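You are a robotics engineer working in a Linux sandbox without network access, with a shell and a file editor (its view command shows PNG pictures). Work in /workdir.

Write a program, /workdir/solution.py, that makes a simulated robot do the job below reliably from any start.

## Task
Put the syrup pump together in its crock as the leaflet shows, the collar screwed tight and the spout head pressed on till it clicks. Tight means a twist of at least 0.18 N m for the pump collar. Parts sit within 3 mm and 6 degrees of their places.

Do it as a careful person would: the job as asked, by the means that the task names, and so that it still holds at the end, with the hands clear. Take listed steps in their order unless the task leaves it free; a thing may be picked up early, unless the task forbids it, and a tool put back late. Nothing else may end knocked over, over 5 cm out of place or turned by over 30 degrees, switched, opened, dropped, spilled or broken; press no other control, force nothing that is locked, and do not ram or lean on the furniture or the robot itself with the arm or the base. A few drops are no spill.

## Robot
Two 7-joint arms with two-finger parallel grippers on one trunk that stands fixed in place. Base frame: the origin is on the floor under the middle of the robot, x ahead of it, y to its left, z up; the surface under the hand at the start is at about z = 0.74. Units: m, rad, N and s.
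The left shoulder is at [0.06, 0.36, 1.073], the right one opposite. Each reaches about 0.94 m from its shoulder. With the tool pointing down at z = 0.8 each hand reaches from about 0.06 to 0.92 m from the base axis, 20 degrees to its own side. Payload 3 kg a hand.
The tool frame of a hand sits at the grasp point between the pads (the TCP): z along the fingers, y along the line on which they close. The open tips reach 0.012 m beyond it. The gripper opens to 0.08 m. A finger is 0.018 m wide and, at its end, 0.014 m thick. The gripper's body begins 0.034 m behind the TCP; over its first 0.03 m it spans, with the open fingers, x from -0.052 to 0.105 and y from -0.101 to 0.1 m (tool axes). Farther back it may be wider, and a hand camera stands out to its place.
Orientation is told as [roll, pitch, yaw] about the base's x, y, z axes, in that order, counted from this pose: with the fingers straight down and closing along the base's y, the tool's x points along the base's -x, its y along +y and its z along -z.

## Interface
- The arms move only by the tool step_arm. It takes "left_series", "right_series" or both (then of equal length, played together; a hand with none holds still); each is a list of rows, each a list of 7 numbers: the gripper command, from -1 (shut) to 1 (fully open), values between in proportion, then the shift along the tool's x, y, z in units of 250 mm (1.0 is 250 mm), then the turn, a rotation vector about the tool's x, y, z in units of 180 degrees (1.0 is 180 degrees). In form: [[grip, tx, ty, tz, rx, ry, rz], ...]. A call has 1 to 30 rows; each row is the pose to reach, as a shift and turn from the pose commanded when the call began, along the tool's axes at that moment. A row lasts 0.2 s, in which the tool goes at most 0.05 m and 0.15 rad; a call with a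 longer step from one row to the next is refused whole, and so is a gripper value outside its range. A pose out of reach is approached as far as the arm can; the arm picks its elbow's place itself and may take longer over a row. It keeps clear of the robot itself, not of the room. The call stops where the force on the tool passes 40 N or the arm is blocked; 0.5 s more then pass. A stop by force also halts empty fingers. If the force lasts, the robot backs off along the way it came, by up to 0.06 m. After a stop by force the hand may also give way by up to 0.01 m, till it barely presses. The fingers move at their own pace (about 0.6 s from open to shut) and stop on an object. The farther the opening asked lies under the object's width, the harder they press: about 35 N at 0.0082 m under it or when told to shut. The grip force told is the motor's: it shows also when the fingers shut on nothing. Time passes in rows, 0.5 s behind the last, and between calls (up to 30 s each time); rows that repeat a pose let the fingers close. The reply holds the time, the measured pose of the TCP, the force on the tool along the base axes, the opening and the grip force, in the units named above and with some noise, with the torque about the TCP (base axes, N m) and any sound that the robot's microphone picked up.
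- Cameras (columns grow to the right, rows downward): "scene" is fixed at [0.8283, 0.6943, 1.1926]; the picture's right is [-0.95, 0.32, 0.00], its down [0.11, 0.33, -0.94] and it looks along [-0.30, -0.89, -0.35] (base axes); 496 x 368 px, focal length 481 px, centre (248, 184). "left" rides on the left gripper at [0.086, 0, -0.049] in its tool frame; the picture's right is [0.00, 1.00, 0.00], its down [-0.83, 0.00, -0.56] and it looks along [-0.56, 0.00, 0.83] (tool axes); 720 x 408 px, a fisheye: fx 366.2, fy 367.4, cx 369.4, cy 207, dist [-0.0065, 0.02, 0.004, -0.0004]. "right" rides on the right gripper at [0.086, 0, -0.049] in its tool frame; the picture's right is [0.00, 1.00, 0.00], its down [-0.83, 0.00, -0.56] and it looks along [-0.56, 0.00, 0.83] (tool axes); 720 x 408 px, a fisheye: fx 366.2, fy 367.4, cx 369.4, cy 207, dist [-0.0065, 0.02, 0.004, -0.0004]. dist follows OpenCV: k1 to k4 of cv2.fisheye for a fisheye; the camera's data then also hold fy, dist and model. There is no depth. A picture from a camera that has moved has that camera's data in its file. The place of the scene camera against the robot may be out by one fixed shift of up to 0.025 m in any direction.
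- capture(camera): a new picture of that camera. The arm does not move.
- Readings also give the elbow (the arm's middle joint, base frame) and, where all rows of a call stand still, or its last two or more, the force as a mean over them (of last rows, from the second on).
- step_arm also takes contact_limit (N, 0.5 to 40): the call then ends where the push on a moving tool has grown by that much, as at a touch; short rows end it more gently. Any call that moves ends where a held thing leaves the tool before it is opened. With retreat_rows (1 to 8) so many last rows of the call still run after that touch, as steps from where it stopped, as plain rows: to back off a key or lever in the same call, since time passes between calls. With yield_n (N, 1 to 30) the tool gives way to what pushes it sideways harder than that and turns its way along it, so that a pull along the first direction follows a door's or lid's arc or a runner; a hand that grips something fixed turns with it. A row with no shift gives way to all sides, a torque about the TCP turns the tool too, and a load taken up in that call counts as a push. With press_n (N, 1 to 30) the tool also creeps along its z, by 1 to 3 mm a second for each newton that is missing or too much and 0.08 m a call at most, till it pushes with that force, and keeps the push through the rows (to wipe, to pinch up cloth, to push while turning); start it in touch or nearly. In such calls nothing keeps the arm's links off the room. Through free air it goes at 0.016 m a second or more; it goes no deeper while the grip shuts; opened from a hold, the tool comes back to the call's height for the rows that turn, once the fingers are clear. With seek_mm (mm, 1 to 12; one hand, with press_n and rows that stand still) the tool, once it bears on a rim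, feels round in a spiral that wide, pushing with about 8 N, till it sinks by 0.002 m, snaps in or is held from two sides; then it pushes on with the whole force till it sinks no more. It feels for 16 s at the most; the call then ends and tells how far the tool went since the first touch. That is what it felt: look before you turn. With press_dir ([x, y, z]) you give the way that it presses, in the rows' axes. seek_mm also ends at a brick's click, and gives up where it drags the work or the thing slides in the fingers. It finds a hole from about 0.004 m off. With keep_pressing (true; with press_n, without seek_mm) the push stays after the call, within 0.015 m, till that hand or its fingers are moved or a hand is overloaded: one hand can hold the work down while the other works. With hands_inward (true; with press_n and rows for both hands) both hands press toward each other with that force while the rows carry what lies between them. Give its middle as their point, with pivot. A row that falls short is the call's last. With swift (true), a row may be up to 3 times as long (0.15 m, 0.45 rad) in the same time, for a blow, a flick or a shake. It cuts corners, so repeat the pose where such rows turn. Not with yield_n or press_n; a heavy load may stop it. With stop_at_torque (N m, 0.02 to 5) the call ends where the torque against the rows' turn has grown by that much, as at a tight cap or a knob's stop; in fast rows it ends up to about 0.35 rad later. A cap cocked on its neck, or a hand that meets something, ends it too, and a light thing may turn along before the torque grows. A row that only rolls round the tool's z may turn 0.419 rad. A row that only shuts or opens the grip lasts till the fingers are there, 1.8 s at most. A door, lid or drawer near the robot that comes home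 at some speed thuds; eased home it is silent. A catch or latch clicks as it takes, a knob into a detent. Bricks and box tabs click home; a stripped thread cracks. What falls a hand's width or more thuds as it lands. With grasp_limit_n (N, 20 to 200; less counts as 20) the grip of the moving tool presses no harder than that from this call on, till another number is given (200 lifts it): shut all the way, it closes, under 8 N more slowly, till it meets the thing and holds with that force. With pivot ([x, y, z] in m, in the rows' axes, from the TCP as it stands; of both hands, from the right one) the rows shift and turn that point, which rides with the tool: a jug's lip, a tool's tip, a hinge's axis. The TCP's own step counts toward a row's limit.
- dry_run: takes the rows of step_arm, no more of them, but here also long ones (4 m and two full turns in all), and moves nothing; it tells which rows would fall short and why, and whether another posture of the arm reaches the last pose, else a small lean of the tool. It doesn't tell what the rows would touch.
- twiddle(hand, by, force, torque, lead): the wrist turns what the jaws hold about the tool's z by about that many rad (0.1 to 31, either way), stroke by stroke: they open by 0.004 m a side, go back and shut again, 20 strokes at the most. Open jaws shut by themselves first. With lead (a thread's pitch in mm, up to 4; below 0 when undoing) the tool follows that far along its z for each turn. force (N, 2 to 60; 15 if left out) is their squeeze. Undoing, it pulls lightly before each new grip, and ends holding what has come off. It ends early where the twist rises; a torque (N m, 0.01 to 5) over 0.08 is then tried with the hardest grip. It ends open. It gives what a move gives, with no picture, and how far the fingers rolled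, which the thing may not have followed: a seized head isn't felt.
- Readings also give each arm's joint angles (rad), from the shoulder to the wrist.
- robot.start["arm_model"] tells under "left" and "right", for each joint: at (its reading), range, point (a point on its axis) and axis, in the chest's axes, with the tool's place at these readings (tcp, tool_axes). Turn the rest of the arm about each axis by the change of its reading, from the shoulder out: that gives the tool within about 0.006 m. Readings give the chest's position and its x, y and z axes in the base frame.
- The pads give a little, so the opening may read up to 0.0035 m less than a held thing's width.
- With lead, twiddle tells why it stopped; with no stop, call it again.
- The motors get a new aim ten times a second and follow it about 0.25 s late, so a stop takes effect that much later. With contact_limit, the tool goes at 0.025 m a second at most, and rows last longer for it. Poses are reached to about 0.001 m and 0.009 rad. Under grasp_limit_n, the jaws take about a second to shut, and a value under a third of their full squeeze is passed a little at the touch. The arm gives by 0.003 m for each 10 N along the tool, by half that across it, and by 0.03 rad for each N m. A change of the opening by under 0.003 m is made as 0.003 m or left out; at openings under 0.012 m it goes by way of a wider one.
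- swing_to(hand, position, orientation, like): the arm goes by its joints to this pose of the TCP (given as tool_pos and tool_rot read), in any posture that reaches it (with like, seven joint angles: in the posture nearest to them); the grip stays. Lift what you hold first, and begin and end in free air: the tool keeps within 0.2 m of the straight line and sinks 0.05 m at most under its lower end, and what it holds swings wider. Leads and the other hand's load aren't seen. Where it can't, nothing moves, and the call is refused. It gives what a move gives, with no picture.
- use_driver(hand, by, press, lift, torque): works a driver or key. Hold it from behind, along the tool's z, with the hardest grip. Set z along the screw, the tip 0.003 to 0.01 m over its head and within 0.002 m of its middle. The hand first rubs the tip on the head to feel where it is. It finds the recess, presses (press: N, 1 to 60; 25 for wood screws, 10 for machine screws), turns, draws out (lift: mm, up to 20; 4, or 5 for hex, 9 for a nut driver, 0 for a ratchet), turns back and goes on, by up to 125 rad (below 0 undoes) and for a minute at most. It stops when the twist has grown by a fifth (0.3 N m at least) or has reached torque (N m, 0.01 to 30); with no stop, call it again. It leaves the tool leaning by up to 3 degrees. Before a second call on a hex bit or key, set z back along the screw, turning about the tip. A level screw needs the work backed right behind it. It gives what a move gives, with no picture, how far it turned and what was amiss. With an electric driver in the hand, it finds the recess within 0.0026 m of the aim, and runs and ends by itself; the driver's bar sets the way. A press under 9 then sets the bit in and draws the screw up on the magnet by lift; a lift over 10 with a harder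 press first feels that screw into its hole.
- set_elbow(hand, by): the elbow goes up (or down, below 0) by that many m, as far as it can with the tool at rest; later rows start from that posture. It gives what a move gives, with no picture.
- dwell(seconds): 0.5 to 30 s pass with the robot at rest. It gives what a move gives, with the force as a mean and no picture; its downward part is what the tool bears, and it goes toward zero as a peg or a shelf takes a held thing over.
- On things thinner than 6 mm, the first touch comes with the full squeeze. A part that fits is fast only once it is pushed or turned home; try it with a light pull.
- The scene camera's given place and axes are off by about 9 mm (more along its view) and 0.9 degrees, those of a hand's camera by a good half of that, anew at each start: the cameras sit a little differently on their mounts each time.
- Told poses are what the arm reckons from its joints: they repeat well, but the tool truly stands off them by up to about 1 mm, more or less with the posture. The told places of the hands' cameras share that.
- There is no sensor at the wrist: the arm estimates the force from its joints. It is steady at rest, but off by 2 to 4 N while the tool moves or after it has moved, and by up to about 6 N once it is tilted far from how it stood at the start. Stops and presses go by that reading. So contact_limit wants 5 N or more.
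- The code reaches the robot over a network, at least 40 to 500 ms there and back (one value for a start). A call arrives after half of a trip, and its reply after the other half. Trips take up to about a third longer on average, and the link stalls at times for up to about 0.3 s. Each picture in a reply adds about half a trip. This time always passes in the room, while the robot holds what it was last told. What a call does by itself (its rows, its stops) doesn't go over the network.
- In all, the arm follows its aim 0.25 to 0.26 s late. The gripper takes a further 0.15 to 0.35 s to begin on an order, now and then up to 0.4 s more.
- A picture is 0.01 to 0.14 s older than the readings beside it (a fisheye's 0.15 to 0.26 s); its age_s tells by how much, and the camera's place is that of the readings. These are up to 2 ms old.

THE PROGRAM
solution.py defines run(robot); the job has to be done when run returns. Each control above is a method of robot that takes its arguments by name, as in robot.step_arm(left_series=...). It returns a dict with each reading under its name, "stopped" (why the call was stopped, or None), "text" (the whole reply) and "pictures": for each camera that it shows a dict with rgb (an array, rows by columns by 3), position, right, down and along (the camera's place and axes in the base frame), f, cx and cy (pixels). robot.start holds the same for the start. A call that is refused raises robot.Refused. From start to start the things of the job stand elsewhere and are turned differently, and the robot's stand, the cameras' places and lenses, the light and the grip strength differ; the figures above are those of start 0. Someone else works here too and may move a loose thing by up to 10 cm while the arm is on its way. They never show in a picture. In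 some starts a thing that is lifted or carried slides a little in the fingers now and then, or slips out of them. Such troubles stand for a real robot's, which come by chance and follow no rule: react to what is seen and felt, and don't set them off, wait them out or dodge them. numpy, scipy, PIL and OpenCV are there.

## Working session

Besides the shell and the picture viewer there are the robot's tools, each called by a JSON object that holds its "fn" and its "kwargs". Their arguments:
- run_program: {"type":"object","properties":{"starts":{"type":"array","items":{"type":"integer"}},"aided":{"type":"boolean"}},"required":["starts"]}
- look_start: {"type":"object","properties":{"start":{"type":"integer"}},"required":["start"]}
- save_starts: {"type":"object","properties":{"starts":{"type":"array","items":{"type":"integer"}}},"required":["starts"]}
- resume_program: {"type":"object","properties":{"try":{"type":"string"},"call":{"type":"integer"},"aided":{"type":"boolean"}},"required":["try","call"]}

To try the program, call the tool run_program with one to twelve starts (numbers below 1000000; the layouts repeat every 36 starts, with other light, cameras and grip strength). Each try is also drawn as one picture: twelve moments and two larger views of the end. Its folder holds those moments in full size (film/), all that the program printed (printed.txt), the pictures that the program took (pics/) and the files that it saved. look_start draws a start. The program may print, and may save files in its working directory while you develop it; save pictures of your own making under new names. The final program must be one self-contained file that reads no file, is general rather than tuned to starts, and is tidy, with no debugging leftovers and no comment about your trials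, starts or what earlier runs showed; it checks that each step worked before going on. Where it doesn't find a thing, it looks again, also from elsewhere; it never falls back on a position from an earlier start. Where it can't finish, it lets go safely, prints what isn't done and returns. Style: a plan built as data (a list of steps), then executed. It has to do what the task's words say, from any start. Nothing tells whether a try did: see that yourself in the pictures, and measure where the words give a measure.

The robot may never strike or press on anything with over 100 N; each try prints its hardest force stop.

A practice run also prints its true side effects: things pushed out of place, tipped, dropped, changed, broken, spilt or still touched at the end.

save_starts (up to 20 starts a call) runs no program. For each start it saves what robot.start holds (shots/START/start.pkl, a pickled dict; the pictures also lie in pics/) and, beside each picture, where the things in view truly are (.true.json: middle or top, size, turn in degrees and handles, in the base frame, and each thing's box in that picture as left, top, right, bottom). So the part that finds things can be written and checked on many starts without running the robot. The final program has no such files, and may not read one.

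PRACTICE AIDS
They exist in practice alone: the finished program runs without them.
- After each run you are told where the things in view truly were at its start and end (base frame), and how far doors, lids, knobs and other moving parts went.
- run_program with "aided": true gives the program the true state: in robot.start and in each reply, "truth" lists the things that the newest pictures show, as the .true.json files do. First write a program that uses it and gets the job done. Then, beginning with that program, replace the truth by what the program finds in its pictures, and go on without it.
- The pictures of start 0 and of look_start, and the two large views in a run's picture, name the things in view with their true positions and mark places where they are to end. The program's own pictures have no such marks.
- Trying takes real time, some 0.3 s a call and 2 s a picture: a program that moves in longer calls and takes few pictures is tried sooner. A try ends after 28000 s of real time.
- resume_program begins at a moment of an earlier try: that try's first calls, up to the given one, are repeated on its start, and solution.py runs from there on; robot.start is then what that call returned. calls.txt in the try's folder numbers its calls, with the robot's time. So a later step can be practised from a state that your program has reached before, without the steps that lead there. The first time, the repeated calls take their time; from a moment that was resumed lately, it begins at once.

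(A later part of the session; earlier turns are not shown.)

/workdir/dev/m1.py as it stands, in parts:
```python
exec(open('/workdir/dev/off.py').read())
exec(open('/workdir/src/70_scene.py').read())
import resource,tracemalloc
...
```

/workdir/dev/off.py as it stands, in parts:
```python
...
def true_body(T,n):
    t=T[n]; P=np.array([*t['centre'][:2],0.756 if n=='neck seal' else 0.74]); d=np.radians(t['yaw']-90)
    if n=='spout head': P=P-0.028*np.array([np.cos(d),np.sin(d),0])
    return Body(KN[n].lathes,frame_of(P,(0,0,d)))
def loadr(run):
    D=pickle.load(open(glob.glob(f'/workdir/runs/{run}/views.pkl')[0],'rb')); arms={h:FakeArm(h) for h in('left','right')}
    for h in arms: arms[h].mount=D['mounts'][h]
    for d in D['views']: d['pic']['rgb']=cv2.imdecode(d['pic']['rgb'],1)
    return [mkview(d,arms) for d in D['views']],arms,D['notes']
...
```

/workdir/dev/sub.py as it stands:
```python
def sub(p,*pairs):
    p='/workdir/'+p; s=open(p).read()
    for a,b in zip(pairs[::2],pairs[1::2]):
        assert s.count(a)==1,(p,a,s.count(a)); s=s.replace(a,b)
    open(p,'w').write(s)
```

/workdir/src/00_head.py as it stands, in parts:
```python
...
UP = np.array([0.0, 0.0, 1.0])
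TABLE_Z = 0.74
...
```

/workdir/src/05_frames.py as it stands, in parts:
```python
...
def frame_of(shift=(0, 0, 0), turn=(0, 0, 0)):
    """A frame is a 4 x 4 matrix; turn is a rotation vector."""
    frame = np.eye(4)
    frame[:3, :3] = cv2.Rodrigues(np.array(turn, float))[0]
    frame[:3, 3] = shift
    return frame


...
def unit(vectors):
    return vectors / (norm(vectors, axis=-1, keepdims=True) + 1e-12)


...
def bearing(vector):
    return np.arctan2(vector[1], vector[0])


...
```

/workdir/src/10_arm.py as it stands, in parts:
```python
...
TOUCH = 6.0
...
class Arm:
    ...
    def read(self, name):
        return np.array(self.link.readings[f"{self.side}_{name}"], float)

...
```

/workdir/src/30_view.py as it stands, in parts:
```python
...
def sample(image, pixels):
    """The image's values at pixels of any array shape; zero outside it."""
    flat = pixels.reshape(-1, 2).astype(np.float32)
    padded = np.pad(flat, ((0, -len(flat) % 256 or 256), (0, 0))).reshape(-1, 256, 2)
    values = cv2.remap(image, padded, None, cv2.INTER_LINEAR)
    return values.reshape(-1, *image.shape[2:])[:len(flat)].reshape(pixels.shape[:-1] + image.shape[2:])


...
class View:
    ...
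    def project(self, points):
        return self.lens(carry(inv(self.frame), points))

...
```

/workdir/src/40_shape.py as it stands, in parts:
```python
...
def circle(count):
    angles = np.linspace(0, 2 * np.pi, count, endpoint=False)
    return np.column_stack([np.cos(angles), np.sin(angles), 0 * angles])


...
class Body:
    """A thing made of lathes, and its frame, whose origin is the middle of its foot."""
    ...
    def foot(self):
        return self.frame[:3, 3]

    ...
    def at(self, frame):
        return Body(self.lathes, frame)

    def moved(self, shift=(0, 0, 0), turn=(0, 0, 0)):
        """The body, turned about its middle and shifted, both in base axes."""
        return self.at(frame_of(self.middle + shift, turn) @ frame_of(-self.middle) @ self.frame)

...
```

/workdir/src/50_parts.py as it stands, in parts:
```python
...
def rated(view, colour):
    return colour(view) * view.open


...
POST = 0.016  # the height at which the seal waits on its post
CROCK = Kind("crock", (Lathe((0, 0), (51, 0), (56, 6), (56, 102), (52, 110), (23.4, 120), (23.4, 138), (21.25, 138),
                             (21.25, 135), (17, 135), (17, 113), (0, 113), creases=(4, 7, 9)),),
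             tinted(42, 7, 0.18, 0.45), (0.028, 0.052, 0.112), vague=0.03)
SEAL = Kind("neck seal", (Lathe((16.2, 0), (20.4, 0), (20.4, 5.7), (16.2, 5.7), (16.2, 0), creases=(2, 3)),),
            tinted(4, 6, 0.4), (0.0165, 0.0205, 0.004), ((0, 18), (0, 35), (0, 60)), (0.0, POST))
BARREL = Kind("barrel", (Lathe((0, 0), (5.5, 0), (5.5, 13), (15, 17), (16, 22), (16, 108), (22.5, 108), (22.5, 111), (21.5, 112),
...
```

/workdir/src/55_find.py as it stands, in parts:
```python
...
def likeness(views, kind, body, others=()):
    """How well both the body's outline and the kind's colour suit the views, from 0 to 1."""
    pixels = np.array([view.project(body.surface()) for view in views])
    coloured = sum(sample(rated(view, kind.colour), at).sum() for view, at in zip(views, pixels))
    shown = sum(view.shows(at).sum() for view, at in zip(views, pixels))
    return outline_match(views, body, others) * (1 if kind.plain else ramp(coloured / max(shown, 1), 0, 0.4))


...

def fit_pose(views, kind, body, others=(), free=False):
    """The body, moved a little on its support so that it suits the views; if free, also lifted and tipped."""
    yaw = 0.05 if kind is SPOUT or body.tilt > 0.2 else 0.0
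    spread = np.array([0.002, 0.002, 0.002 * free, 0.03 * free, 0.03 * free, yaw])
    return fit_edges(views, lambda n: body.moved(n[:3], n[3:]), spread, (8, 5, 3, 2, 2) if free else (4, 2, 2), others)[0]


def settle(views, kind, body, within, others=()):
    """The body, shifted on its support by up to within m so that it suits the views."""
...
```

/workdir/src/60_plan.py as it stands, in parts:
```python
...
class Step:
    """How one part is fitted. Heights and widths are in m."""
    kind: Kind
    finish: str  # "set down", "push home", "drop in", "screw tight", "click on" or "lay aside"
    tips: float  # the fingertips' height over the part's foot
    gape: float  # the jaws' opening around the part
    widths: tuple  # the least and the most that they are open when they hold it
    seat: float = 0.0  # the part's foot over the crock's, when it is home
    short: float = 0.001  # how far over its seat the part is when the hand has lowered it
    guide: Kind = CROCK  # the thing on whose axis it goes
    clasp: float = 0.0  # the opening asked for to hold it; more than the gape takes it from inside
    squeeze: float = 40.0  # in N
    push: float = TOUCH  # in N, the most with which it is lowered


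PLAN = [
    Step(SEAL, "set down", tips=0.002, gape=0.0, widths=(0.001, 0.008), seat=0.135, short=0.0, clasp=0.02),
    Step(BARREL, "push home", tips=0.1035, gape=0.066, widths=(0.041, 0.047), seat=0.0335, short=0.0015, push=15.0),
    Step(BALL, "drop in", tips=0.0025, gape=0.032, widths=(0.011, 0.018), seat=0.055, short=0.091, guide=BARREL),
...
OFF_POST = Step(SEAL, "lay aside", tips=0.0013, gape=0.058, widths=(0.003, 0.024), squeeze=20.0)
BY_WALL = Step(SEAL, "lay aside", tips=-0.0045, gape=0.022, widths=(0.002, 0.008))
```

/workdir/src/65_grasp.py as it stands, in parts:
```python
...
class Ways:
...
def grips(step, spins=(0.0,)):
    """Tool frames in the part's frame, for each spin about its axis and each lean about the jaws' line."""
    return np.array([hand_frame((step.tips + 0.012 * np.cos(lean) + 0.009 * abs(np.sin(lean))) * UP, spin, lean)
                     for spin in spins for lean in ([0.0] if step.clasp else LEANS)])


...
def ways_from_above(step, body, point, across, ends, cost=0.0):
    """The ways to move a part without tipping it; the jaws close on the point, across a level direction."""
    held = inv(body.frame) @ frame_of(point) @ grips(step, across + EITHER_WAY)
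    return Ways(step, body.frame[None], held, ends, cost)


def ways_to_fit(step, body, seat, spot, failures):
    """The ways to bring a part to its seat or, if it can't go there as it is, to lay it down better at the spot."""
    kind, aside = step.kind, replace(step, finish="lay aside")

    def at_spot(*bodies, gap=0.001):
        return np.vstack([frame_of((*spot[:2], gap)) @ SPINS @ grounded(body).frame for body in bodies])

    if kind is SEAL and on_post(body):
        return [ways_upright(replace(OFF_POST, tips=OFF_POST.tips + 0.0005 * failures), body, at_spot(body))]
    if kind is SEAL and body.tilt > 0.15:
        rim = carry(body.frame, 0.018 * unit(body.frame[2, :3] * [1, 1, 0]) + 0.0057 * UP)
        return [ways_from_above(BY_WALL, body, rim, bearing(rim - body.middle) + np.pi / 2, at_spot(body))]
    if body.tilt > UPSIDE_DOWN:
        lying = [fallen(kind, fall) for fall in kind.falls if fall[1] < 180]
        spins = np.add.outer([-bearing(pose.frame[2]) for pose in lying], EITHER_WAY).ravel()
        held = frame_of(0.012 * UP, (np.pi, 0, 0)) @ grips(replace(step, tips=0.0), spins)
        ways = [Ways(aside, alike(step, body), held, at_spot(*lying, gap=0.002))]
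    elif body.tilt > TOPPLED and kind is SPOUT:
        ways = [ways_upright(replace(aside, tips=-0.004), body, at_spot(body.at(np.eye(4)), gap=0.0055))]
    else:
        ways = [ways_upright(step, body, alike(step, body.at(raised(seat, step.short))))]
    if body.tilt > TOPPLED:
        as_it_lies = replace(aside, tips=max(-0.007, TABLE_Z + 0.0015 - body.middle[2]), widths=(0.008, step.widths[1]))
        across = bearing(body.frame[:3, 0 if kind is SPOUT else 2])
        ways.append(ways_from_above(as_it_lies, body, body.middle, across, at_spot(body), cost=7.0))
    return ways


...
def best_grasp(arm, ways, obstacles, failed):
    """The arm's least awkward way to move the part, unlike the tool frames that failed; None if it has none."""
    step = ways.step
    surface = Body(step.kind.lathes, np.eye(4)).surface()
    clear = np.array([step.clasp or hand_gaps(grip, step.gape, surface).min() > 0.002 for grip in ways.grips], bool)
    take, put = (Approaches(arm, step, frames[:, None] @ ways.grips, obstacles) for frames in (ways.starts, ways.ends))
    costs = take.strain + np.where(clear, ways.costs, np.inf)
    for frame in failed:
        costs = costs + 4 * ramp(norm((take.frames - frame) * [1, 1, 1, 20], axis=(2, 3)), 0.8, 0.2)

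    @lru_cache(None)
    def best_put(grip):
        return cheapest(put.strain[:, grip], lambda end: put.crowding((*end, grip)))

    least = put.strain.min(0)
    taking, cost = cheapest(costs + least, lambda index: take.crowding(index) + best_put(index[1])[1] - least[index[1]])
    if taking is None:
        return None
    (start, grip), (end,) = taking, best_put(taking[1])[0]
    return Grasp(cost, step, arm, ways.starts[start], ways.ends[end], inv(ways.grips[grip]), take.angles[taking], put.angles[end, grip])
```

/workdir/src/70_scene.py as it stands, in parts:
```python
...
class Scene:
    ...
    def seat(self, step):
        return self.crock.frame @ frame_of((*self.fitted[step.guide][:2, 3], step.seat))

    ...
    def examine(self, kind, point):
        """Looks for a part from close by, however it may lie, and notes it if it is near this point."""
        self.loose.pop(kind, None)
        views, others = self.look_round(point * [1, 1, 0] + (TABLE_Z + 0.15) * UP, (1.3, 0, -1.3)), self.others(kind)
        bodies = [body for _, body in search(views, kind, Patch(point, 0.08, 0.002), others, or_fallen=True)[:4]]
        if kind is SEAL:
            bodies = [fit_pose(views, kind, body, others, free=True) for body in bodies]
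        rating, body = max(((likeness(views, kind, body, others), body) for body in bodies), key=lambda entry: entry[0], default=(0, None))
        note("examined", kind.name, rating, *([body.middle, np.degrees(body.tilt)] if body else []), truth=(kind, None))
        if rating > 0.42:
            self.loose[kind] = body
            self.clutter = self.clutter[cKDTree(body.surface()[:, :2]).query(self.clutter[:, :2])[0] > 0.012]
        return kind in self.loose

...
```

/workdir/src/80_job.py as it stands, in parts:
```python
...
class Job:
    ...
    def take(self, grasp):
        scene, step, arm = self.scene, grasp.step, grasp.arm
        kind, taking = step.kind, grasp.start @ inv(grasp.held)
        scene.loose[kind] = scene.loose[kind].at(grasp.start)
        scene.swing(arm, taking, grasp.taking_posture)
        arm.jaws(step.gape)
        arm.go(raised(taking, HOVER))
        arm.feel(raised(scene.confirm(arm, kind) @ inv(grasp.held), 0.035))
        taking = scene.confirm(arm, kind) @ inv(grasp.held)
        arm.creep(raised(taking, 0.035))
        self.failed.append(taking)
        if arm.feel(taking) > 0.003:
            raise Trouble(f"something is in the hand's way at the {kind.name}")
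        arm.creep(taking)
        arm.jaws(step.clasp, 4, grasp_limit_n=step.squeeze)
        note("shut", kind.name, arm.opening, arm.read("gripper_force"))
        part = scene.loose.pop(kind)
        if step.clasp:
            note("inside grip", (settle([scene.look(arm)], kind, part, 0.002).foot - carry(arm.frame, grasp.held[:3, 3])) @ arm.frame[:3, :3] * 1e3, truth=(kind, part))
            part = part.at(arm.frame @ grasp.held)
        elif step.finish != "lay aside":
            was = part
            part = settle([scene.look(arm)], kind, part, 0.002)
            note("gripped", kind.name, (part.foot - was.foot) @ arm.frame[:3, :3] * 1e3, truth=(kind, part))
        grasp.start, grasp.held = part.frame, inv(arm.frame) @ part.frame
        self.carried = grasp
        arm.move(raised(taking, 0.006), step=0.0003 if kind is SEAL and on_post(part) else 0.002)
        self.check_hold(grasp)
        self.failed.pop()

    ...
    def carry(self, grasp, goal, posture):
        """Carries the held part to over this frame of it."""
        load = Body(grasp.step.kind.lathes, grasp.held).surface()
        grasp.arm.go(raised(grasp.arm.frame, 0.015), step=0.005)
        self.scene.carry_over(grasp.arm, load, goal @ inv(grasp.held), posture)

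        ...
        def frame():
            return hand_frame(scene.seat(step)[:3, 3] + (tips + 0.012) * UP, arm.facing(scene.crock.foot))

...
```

View /workdir/pics/a.png

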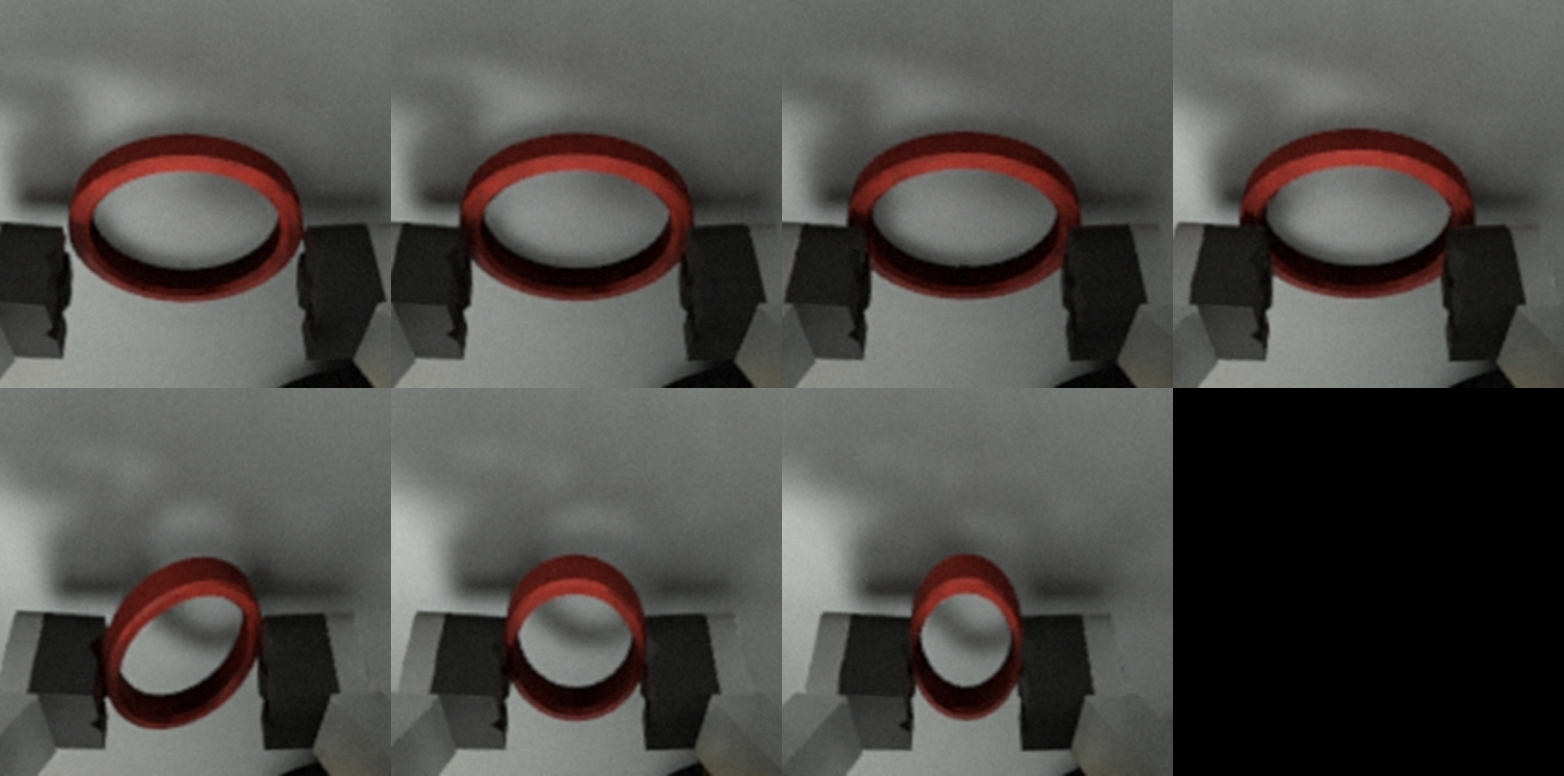

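```bash
cd /workdir; python3 - <<'E'
import sys; sys.path.insert(0,'dev')
from sub import sub
sub('src/60_plan.py',
'''    push: float = TOUCH  # in N, the most with which it is lowered
''','''    push: float = TOUCH  # in N, the most with which it is lowered

    @property
    def inside(self):
        return self.clasp > self.gape
''',
'''gape=0.022, widths=(0.002, 0.008))''','''gape=0.02, widths=(0.002, 0.009), squeeze=20.0)''')
sub('src/50_parts.py','''((0, 18), (0, 35), (0, 60)), (0.0, POST))''','''((0, 25), (0, 55), (0, 90)), (0.0, POST))''')
sub('src/65_grasp.py','[0.0] if step.clasp else','[0.0] if step.inside else','[step.clasp or hand','[step.inside or hand',
'''    if kind is SEAL and body.tilt > 0.15:
        rim = carry(body.frame, 0.018 * unit(body.frame[2, :3] * [1, 1, 0]) + 0.0057 * UP)
        return [ways_from_above(BY_WALL, body, rim, bearing(rim - body.middle) + np.pi / 2, at_spot(body))]
''','''    if kind is SEAL and (body.tilt > 0.15 or TABLE_Z + 0.008 < body.foot[2] < seat[2, 3] - 0.005):
        rim = carry(body.frame, 0.018 * unit(body.frame[2, :3] * [1, 1, 0]) + 0.0057 * UP)
        return [ways_from_above(BY_WALL, body, rim, bearing(body.frame[:3, 2]) + np.pi / 2, at_spot(body))]
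''')
sub('src/80_job.py','if step.clasp:','if step.inside:')
sub('src/55_find.py','''def fit_pose(''','''def tipped_to_colour(views, seal):
    """The seal, shifted and tipped in any way, so that its wall lies where the views see its colour."""
    seal = seal.at(frame_of(seal.middle - norm(seal.middle - seal.foot) * UP))
    cube = np.stack(np.meshgrid(*[np.linspace(-1, 1, 7)] * 3), -1).reshape(-1, 3)
    for within, most, blur in ((0.015, 1.5, 5), (0.005, 0.3, 2), (0.0017, 0.1, 1)):
        turns = [share * most * way @ seal.frame[:3, :3].T for share in np.linspace(0, 1, 7) for way in circle(int(24 * share) + 1)]
        walls = np.array([carry(seal.moved(turn=turn).frame, 0.0183 * circle(20) + 0.003 * UP) for turn in turns])
        points = within * cube[:, None, None] + walls
        ratings = sum(sample(cv2.GaussianBlur(rated(view, SEAL.colour), (0, 0), blur), view.project(points)).mean(-1) for view in views)
        shift, turn = np.unravel_index(ratings.argmax(), ratings.shape)
        seal = seal.moved(within * cube[shift], turns[turn])
    return seal.at(seal.frame @ frame_of(0.0057 * UP, (np.pi, 0, 0))) if seal.tilt > np.pi / 2 else seal


def fit_pose(''')
sub('src/70_scene.py','''            bodies = [fit_pose(views, kind, body, others, free=True) for body in bodies]''','''            bodies = [fit_pose(views, kind, tipped_to_colour(views, body), others, free=True) for body in bodies[:2]]''')
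E
cat > dev/s1.py <<'E'
exec(open('/workdir/dev/off.py').read())
import re
for run in sorted(glob.glob('/workdir/runs/04[01]_*/views.pkl')):
    run=run.split('/')[-2]; V,arms,N=loadr(run)
    for n in N:
        m=re.match(r'\[\d+\|\d+\|v(\d+)\] (on seat|examined) neck seal',n)
        if not m: continue
        i=int(m[1]); vs=V[i-1:i+1] if m[2]=='on seat' else V[i-2:i+1]; T=vs[-1].d['T']; t=T['neck seal']
        if t['centre'][2]>0.89 or np.linalg.norm(vs[0].hand[:2,3]-t['centre'][:2])>0.1 or (m[2]!='on seat' and t['centre'][2]>0.8): continue
        crock=true_body(T,'syrup crock'); seal=Body(SEAL.lathes,frame_of(np.array(t['centre'])+[0.004,-0.003,0.002]))
        if m[2]=='on seat': crock=settle(vs,CROCK,crock,0.004,(seal,))
        t0=time.time(); a=tipped_to_colour(vs,seal); t1=time.time()-t0; s=fit_pose(vs,SEAL,a,(crock,),free=True)
        print(run,m[2][:2],t['tilt'],t['foot_top_z'],'col',np.round((a.middle-t['centre'])*1e3,1),round(np.degrees(a.tilt),1),'fit',np.round((s.middle-t['centre'])*1e3,1),round(np.degrees(s.tilt),1),round(likeness(vs,SEAL,s,(crock,)),2),np.round((s.foot-crock.foot)*1e3,1) if m[2]=='on seat' else '',round(t1,1))
E
python3 dev/s1.py
```

```text
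040_start0 ex 0 [0.74, 0.746] col [0.1 0.3 0.4] 1.0 fit [ 0.2  0.4 -0.1] 3.5 0.93  0.5
040_start0 on 2 [0.875, 0.883] col [-0.4  0.3  0.4] 1.0 fit [-0.5 -0.1 -0.2] 1.6 0.75 [ -0.5  -0.6 135.9] 0.3
040_start1 ex 0 [0.74, 0.746] col [-0.4  0.9  0.4] 1.9 fit [-0.5  0.8 -0.1] 4.1 0.95  0.4
040_start1 on 2 [0.875, 0.883] col [-1.   0.9  1. ] 4.8 fit [-0.9  0.6  0.2] 2.5 0.81 [  0.1  -0.9 136.4] 0.2
040_start3 ex 0 [0.74, 0.746] col [-1.  -0.2  1. ] 0.0 fit [-0.9  0.2 -0.3] 3.4 0.91  0.4
040_start3 on 3 [0.875, 0.884] col [0.1 0.3 1. ] 4.2 fit [0.2 0.4 0.3] 2.8 0.82 [  0.6  -0.3 136.4] 0.3
040_start9 ex 180 [0.74, 0.746] col [ 0.1 -0.2  1. ] 1.9 fit [ 0.3 -0.5  0.9] 0.6 0.95  0.4
040_start9 on 179 [0.875, 0.883] col [ 0.1 -0.8  1. ] 2.9 fit [ 0.2 -0.3  0.7] 0.7 0.85 [  0.1   0.7 136.9] 0.3
041_start10 ex 0 [0.74, 0.746] col [0.1 2.  0.4] 1.0 fit [ 0.1  1.9 -0.3] 3.1 0.95  0.3
041_start10 on 0 [0.875, 0.882] col [0.1 0.9 0.4] 0.1 fit [ 0.4  0.9 -0.3] 0.6 0.85 [  0.7  -0.3 135.9] 0.2
041_start11 ex 0 [0.74, 0.746] col [ 0.7  0.3 -0.1] 1.0 fit [ 0.8  0.1 -0.5] 3.1 0.94  0.3
041_start11 on 5 [0.875, 0.885] col [-0.4 -0.2 -0.1] 5.1 fit [-0.4 -0.3 -0.6] 4.5 0.78 [  2.   -0.8 136.5] 0.3
041_start15 ex 0 [0.74, 0.746] col [-1.  -0.2  0.4] 1.0 fit [-0.6 -0.4  0.1] 1.3 0.93  0.3
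041_start15 on 3 [0.875, 0.884] col [ 0.1  0.3 -0.1] 1.0 fit [-0.2  0.2 -0.5] 3.3 0.79 [  0.4  -0.9 136.7] 0.3
041_start2 ex 0 [0.74, 0.746] col [0.7 0.3 0.4] 1.0 fit [ 0.3  0.1 -0.2] 4.6 0.96  0.3
041_start2 on 0 [0.875, 0.882] col [-0.4 -0.2 -0.2] 2.9 fit [-0.4 -0.3 -0.9] 1.7 0.82 [ -0.4   0.1 135.2] 0.2
041_start22 ex 0 [0.74, 0.746] col [-1.  -0.2  0.4] 1.1 fit [-0.9 -0.1 -1.5] 2.7 0.97  0.4
041_start22 on 6 [0.874, 0.886] col [-1.   0.3  0.4] 6.7 fit [-0.5  0.7 -0.5] 4.3 0.82 [  3.    0.3 136.7] 0.3
041_start22 on 6 [0.874, 0.886] col [-1.   0.3  0.4] 5.7 fit [-0.6  0.5 -0.5] 3.8 0.81 [  3.    0.1 136.6] 0.2
041_start22 on 21 [0.869, 0.893] col [0.1 0.9 0.4] 23.7 fit [ 0.2  0.8 -0.1] 19.8 0.78 [  9.3   4.8 138.2] 0.2
041_start6 ex 0 [0.74, 0.746] col [ 0.7  0.3 -0.1] 1.0 fit [ 0.4  0.2 -0.2] 3.6 0.94  0.3
041_start6 on 7 [0.875, 0.885] col [ 0.7 -0.2  1. ] 5.7 fit [ 0.3  0.  -0.1] 5.7 0.8 [ -3.1   0.6 137.1] 0.2
041_start8 ex 0 [0.74, 0.746] col [ 0.1 -1.3  1. ] 1.0 fit [ 0.3 -1.2 -0.4] 3.5 0.93  0.4
041_start8 on 6 [0.874, 0.886] col [ 0.1 -0.8  0.4] 8.3 fit [ 0.2 -1.1 -0.4] 4.7 0.78 [  1.   -2.5 136.7] 0.2
```

```bash
cd /workdir; wc -l src/*.py; cat src/00_head.py src/05_frames.py src/10_arm.py
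```

```text
   18 src/00_head.py
   54 src/05_frames.py
  200 src/10_arm.py
   61 src/20_space.py
  109 src/30_view.py
  210 src/40_shape.py
   68 src/50_parts.py
  171 src/55_find.py
  104 src/57_room.py
   37 src/60_plan.py
  139 src/65_grasp.py
  217 src/70_scene.py
  290 src/80_job.py
 1678 total
"""Assembles the syrup pump in its crock, in the order that the leaflet shows."""
from copy import copy
from dataclasses import dataclass, replace
from functools import cached_property, lru_cache, partial

import cv2
import numpy as np
from numpy.linalg import inv, norm
from scipy import ndimage
from scipy.spatial import Delaunay, cKDTree
from scipy.spatial.transform import Rotation

UP = np.array([0.0, 0.0, 1.0])
TABLE_Z = 0.74


class Trouble(Exception):
    """Something didn't go as planned."""
# ---------------------------------------------------------------- frames


def frame_of(shift=(0, 0, 0), turn=(0, 0, 0)):
    """A frame is a 4 x 4 matrix; turn is a rotation vector."""
    frame = np.eye(4)
    frame[:3, :3] = cv2.Rodrigues(np.array(turn, float))[0]
    frame[:3, 3] = shift
    return frame


def frame_with(origin, axes):
    return frame_of(origin, Rotation.from_matrix(np.transpose(axes)).as_rotvec())


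def hand_frame(point, yaw=0.0, pitch=0.0, roll=0.0):
    """The tool frame at a point. Without angles the fingers point down and the camera is on the near side."""
    return frame_with(point, Rotation.from_euler("xyz", [roll, pitch, yaw]).apply(np.diag([-1.0, 1.0, -1.0])))


def raised(frame, by):
    return frame_of(by * UP) @ frame


def carry(frame, points):
    return points @ frame[:3, :3].T + frame[:3, 3]


def difference(start, end):
    """The shift, in base axes, and the turn, in the start's axes, that lead from one frame to the other."""
    return end[:3, 3] - start[:3, 3], Rotation.from_matrix(start[:3, :3].T @ end[:3, :3]).as_rotvec()


def line(start, end, step):
    """Up to 30 frames, about step apart, that lead straight from one frame to the other."""
    shift, turn = difference(start, end)
    count = int(min(30, np.ceil(max(norm(shift) / step, norm(turn) / 0.12, 1))))
    return np.array([frame_of(share * shift) @ start @ frame_of(turn=share * turn) for share in np.arange(1, count + 1) / count])


def unit(vectors):
    return vectors / (norm(vectors, axis=-1, keepdims=True) + 1e-12)


def wrap(angle):
    return (angle + np.pi) % (2 * np.pi) - np.pi


def bearing(vector):
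    return np.arctan2(vector[1], vector[0])


def ramp(values, zero, one):
    return np.clip((values - zero) / (one - zero), 0, 1)
# ---------------------------------------------------------------- arms

TRAVEL_Z = 1.10
STRAIGHT_ELBOW = 0.45
EASY_POSTURE = (0.0, 0.3, 0.0, 1.6, 0.0, 1.3, 0.0)
TOUCH = 6.0
FELL_SHORT = "it fell short"
SLIPPED = "left the tool"


class Chain:
    """An arm's joints. The third is kept at zero, which keeps the elbow up."""

    def __init__(self, model, chest):
        self.at = np.array(model["at"])
        self.low, self.high = np.array(model["range"]).T
        self.low[3] = STRAIGHT_ELBOW
        self.points = carry(chest, np.array(model["point"]))
        self.axes = unit(np.array(model["axis"])) @ chest[:3, :3].T
        self.tool = chest @ frame_with(model["tcp"], model["tool_axes"])

    def place(self, angles):
        """For each row of angles: the joints' points, their axes, and the tool frame."""
        moved, joint = np.tile(np.eye(4), (2, len(angles), 1, 1))
        points, axes = [], []
        for point, axis, turns in zip(self.points, self.axes, (angles - self.at).T):
            points.append(moved[:, :3, :3] @ point + moved[:, :3, 3])
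            axes.append(moved[:, :3, :3] @ axis)
            joint[:, :3, :3] = Rotation.from_rotvec(turns[:, None] * axis).as_matrix()
            joint[:, :3, 3] = point - joint[:, :3, :3] @ point
            moved = moved @ joint
        return np.stack(points, 1), np.stack(axes, 1), moved @ self.tool

    def solve(self, frames, like=EASY_POSTURE):
        """For each tool frame: the joint angles, and how far the tightest of them is from its end (-1 if out of reach)."""
        angles = np.broadcast_to(like, (len(frames), 7)) * [1, 1, 0, 1, 1, 1, 0]
        for _ in range(16):
            points, axes, tool = self.place(angles)
            miss = np.hstack([frames[:, :3, 3] - tool[:, :3, 3], 0.3 * (frames[:, :3, 2] - tool[:, :3, 2])])
            slopes = np.dstack([np.cross(axes, tool[:, None, :3, 3] - points), 0.3 * np.cross(axes, tool[:, None, :3, 2])])
            slopes[:, [2, 6]] = 0
            change = np.linalg.solve(slopes @ slopes.transpose(0, 2, 1) + 1e-4 * np.eye(7), slopes @ miss[..., None])[..., 0]
            angles = np.clip(angles + 0.5 * change / np.maximum(np.abs(change).max(1, keepdims=True), 0.5), self.low, self.high)
        now, wanted = tool[:, :3, 0], frames[:, :3, 0]
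        roll = np.arctan2((np.cross(now, wanted) * axes[:, 6]).sum(1), (now * wanted).sum(1))
        middle = (self.low[6] + self.high[6]) / 2
        angles[:, 6] = middle + wrap(roll - middle)
        slack = np.minimum(angles - self.low, self.high - angles).min(1)
        return angles, np.where(norm(miss, axis=1) < 0.001, slack, -1.0)


class Link:
    """Calls the robot and keeps its newest readings."""

    def __init__(self, robot):
        self.robot = robot
        self.readings = dict(robot.start)

    def call(self, control, **arguments):
        reply = getattr(self.robot, control)(**arguments)
        self.readings.update(reply)
        return reply


class Arm:
    """Moves one hand to tool frames given in the base frame."""

    def __init__(self, link, side):
        self.link, self.side = link, side
        chest = frame_with(link.readings["chest position"], link.readings["chest axes"])
        self.chain = Chain(link.readings["arm_model"][side], chest)
        self.shoulder = self.chain.points[0]
        self.outward = np.sign(self.shoulder[1])
        self.grip = 1.0
        self.mount = np.eye(4)  # where the camera truly sits, from where it is told to

    def read(self, name):
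        return np.array(self.link.readings[f"{self.side}_{name}"], float)

    @property
    def frame(self):
        return hand_frame(self.read("tool_pos"), *self.read("tool_rot")[::-1])

    @property
    def opening(self):
        return float(self.read("opening"))

    def play(self, steps, **options):
        """Plays shifts and turns along the tool's axes, one pair a row."""
        rows = [[self.grip, *map(float, np.divide(shift, 0.25)), *map(float, np.divide(turn, np.pi))] for shift, turn in steps]
        return self.link.call("step_arm", **{f"{self.side}_series": rows}, **options)

    def hold(self, rows=2, **options):
        return self.play([(np.zeros(3), np.zeros(3))] * rows, **options)

    def jaws(self, width, rows=2, **options):
        self.grip = float(np.clip(width / 0.04 - 1, -1, 1))
        return self.hold(rows, **options)

    def visit(self, frames, **options):
        """Goes through the frames, one a row. Returns why it didn't get to the last, or None."""
        start = self.frame
        moves = [difference(start, frame) for frame in frames]
        stopped = self.play([(shift @ start[:3, :3], turn) for shift, turn in moves], **options)["stopped"]
        shift, turn = difference(self.frame, frames[-1])
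        return stopped or (FELL_SHORT if norm(shift) > 0.008 or norm(turn) > 0.06 else None)

    def move(self, goal, step=0.035, **options):
        return self.visit(line(self.frame, goal, step), **options)

    def check(self, stopped):
        if stopped:
            raise Trouble(f"the {self.side} arm stopped: {stopped}")

    def follow(self, frames):
        for first in range(0, len(frames), 30):
            part = frames[first:first + 30]
            stopped = self.visit(part)
            self.check(self.move(part[-1]) if stopped == FELL_SHORT else stopped)

    def go(self, goal, step=0.035):
        self.follow(line(self.frame, goal, step))

    def creep(self, goal):
        """Goes to a goal nearby with care; friction in the joints makes the repeats necessary."""
        for _ in range(3):
            self.go(goal, step=0.01)
            if norm(difference(self.frame, goal)[0]) < 0.0003:
                break

    def feel(self, goal, near=0.002, force=TOUCH):
        """Goes toward the goal till it is that near or something is in the way, and returns how far is left."""
        left, progress = norm(difference(self.frame, goal)[0]), np.inf
        while left > near and progress > 0.0025:
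            shift = difference(self.frame, goal)[0]
            stopped = self.move(frame_of(shift * (min(0.06 / left, 1) - 1)) @ goal, step=0.002, contact_limit=force)
            self.check(SLIPPED in (stopped or "") and stopped)
            progress = left - norm(difference(self.frame, goal)[0])
            left -= progress
        return left

    def press(self, force, rows=8):
        return self.hold(rows, press_n=force, press_dir=(-UP @ self.frame[:3, :3]).tolist())

    def let_go(self, width):
        self.move(raised(self.frame, 0.001))
        self.jaws(width, 3)
        self.move(self.frame @ frame_of(-0.015 * UP), step=0.005)
        self.go(raised(self.frame, 0.045), step=0.015)

    def nearest_in_reach(self, frame, like=EASY_POSTURE):
        """The frame, drawn toward the shoulder as far as it has to be, and the joint angles for it."""
        inward = unit((self.shoulder - frame[:3, 3]) * [1, 1, 0])
        frames = np.array([frame_of(by * inward) @ frame for by in np.arange(0, 0.4, 0.01)])
        angles, slack = self.chain.solve(frames, like)
        best = np.minimum(slack, 0.35).argmax()
        return frames[best], angles[best]

    def overhead(self, frame, like):
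        return self.nearest_in_reach(raised(frame, max(TRAVEL_Z - frame[2, 3], 0)), like)

    def rise(self):
        if self.frame[2, 3] < TRAVEL_Z - 0.03:
            self.go(self.overhead(self.frame, self.read("joint angles"))[0])

    def arc(self, start, end, like):
        """Tool frames, one a row, and their joint points, on a level way along which the joints turn evenly."""
        now = self.read("joint angles")
        first, last = self.chain.solve(start[None], now)[0][0], self.chain.solve(end[None], like)[0][0]
        first[6] = now[6] + wrap(first[6] - now[6])
        shares = np.linspace(0, 1, 300)[:, None]
        joints, _, frames = self.chain.place(first + shares * (last - first))
        frames[:, 2, 3] = np.linspace(start[2, 3], end[2, 3], len(frames))
        frames[-1] = end
        moves = [difference(*pair) for pair in zip(frames, frames[1:])]
        time = np.cumsum([0] + [max(norm(shift) / 0.04, norm(turn) / 0.12) for shift, turn in moves])
        rows = np.minimum(np.searchsorted(time, np.linspace(0, time[-1], int(time[-1]) + 2)[1:]), len(frames) - 1)
        rows[-1] = len(frames) - 1
        return frames[rows], joints[rows]

    def swing(self, goal, like=EASY_POSTURE):
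        """Rises, and swings over the things on the table till it is over the goal."""
        self.rise()
        above, angles = self.overhead(goal, like)
        roll_pitch_yaw = Rotation.from_matrix(above[:3, :3] @ hand_frame(np.zeros(3))[:3, :3]).as_euler("xyz")
        try:
            self.check(self.link.call("swing_to", hand=self.side, position=above[:3, 3].tolist(),
                                      orientation=roll_pitch_yaw.tolist(), like=angles.tolist())["stopped"])
        except self.link.robot.Refused:
            note("swing refused")
            self.follow(self.arc(self.frame, above, angles)[0])

    def park(self):
        place = np.array([0.38, 0.5 * self.outward, TRAVEL_Z + 0.02])
        if norm(self.frame[:3, 3] - place) > 0.03:
            self.swing(hand_frame(place))

    def facing(self, point):
        """The yaw at which the wrist is near the middle of its range when the hand is over the point."""
        return bearing(point - self.shoulder) - 0.5 * self.outward
```

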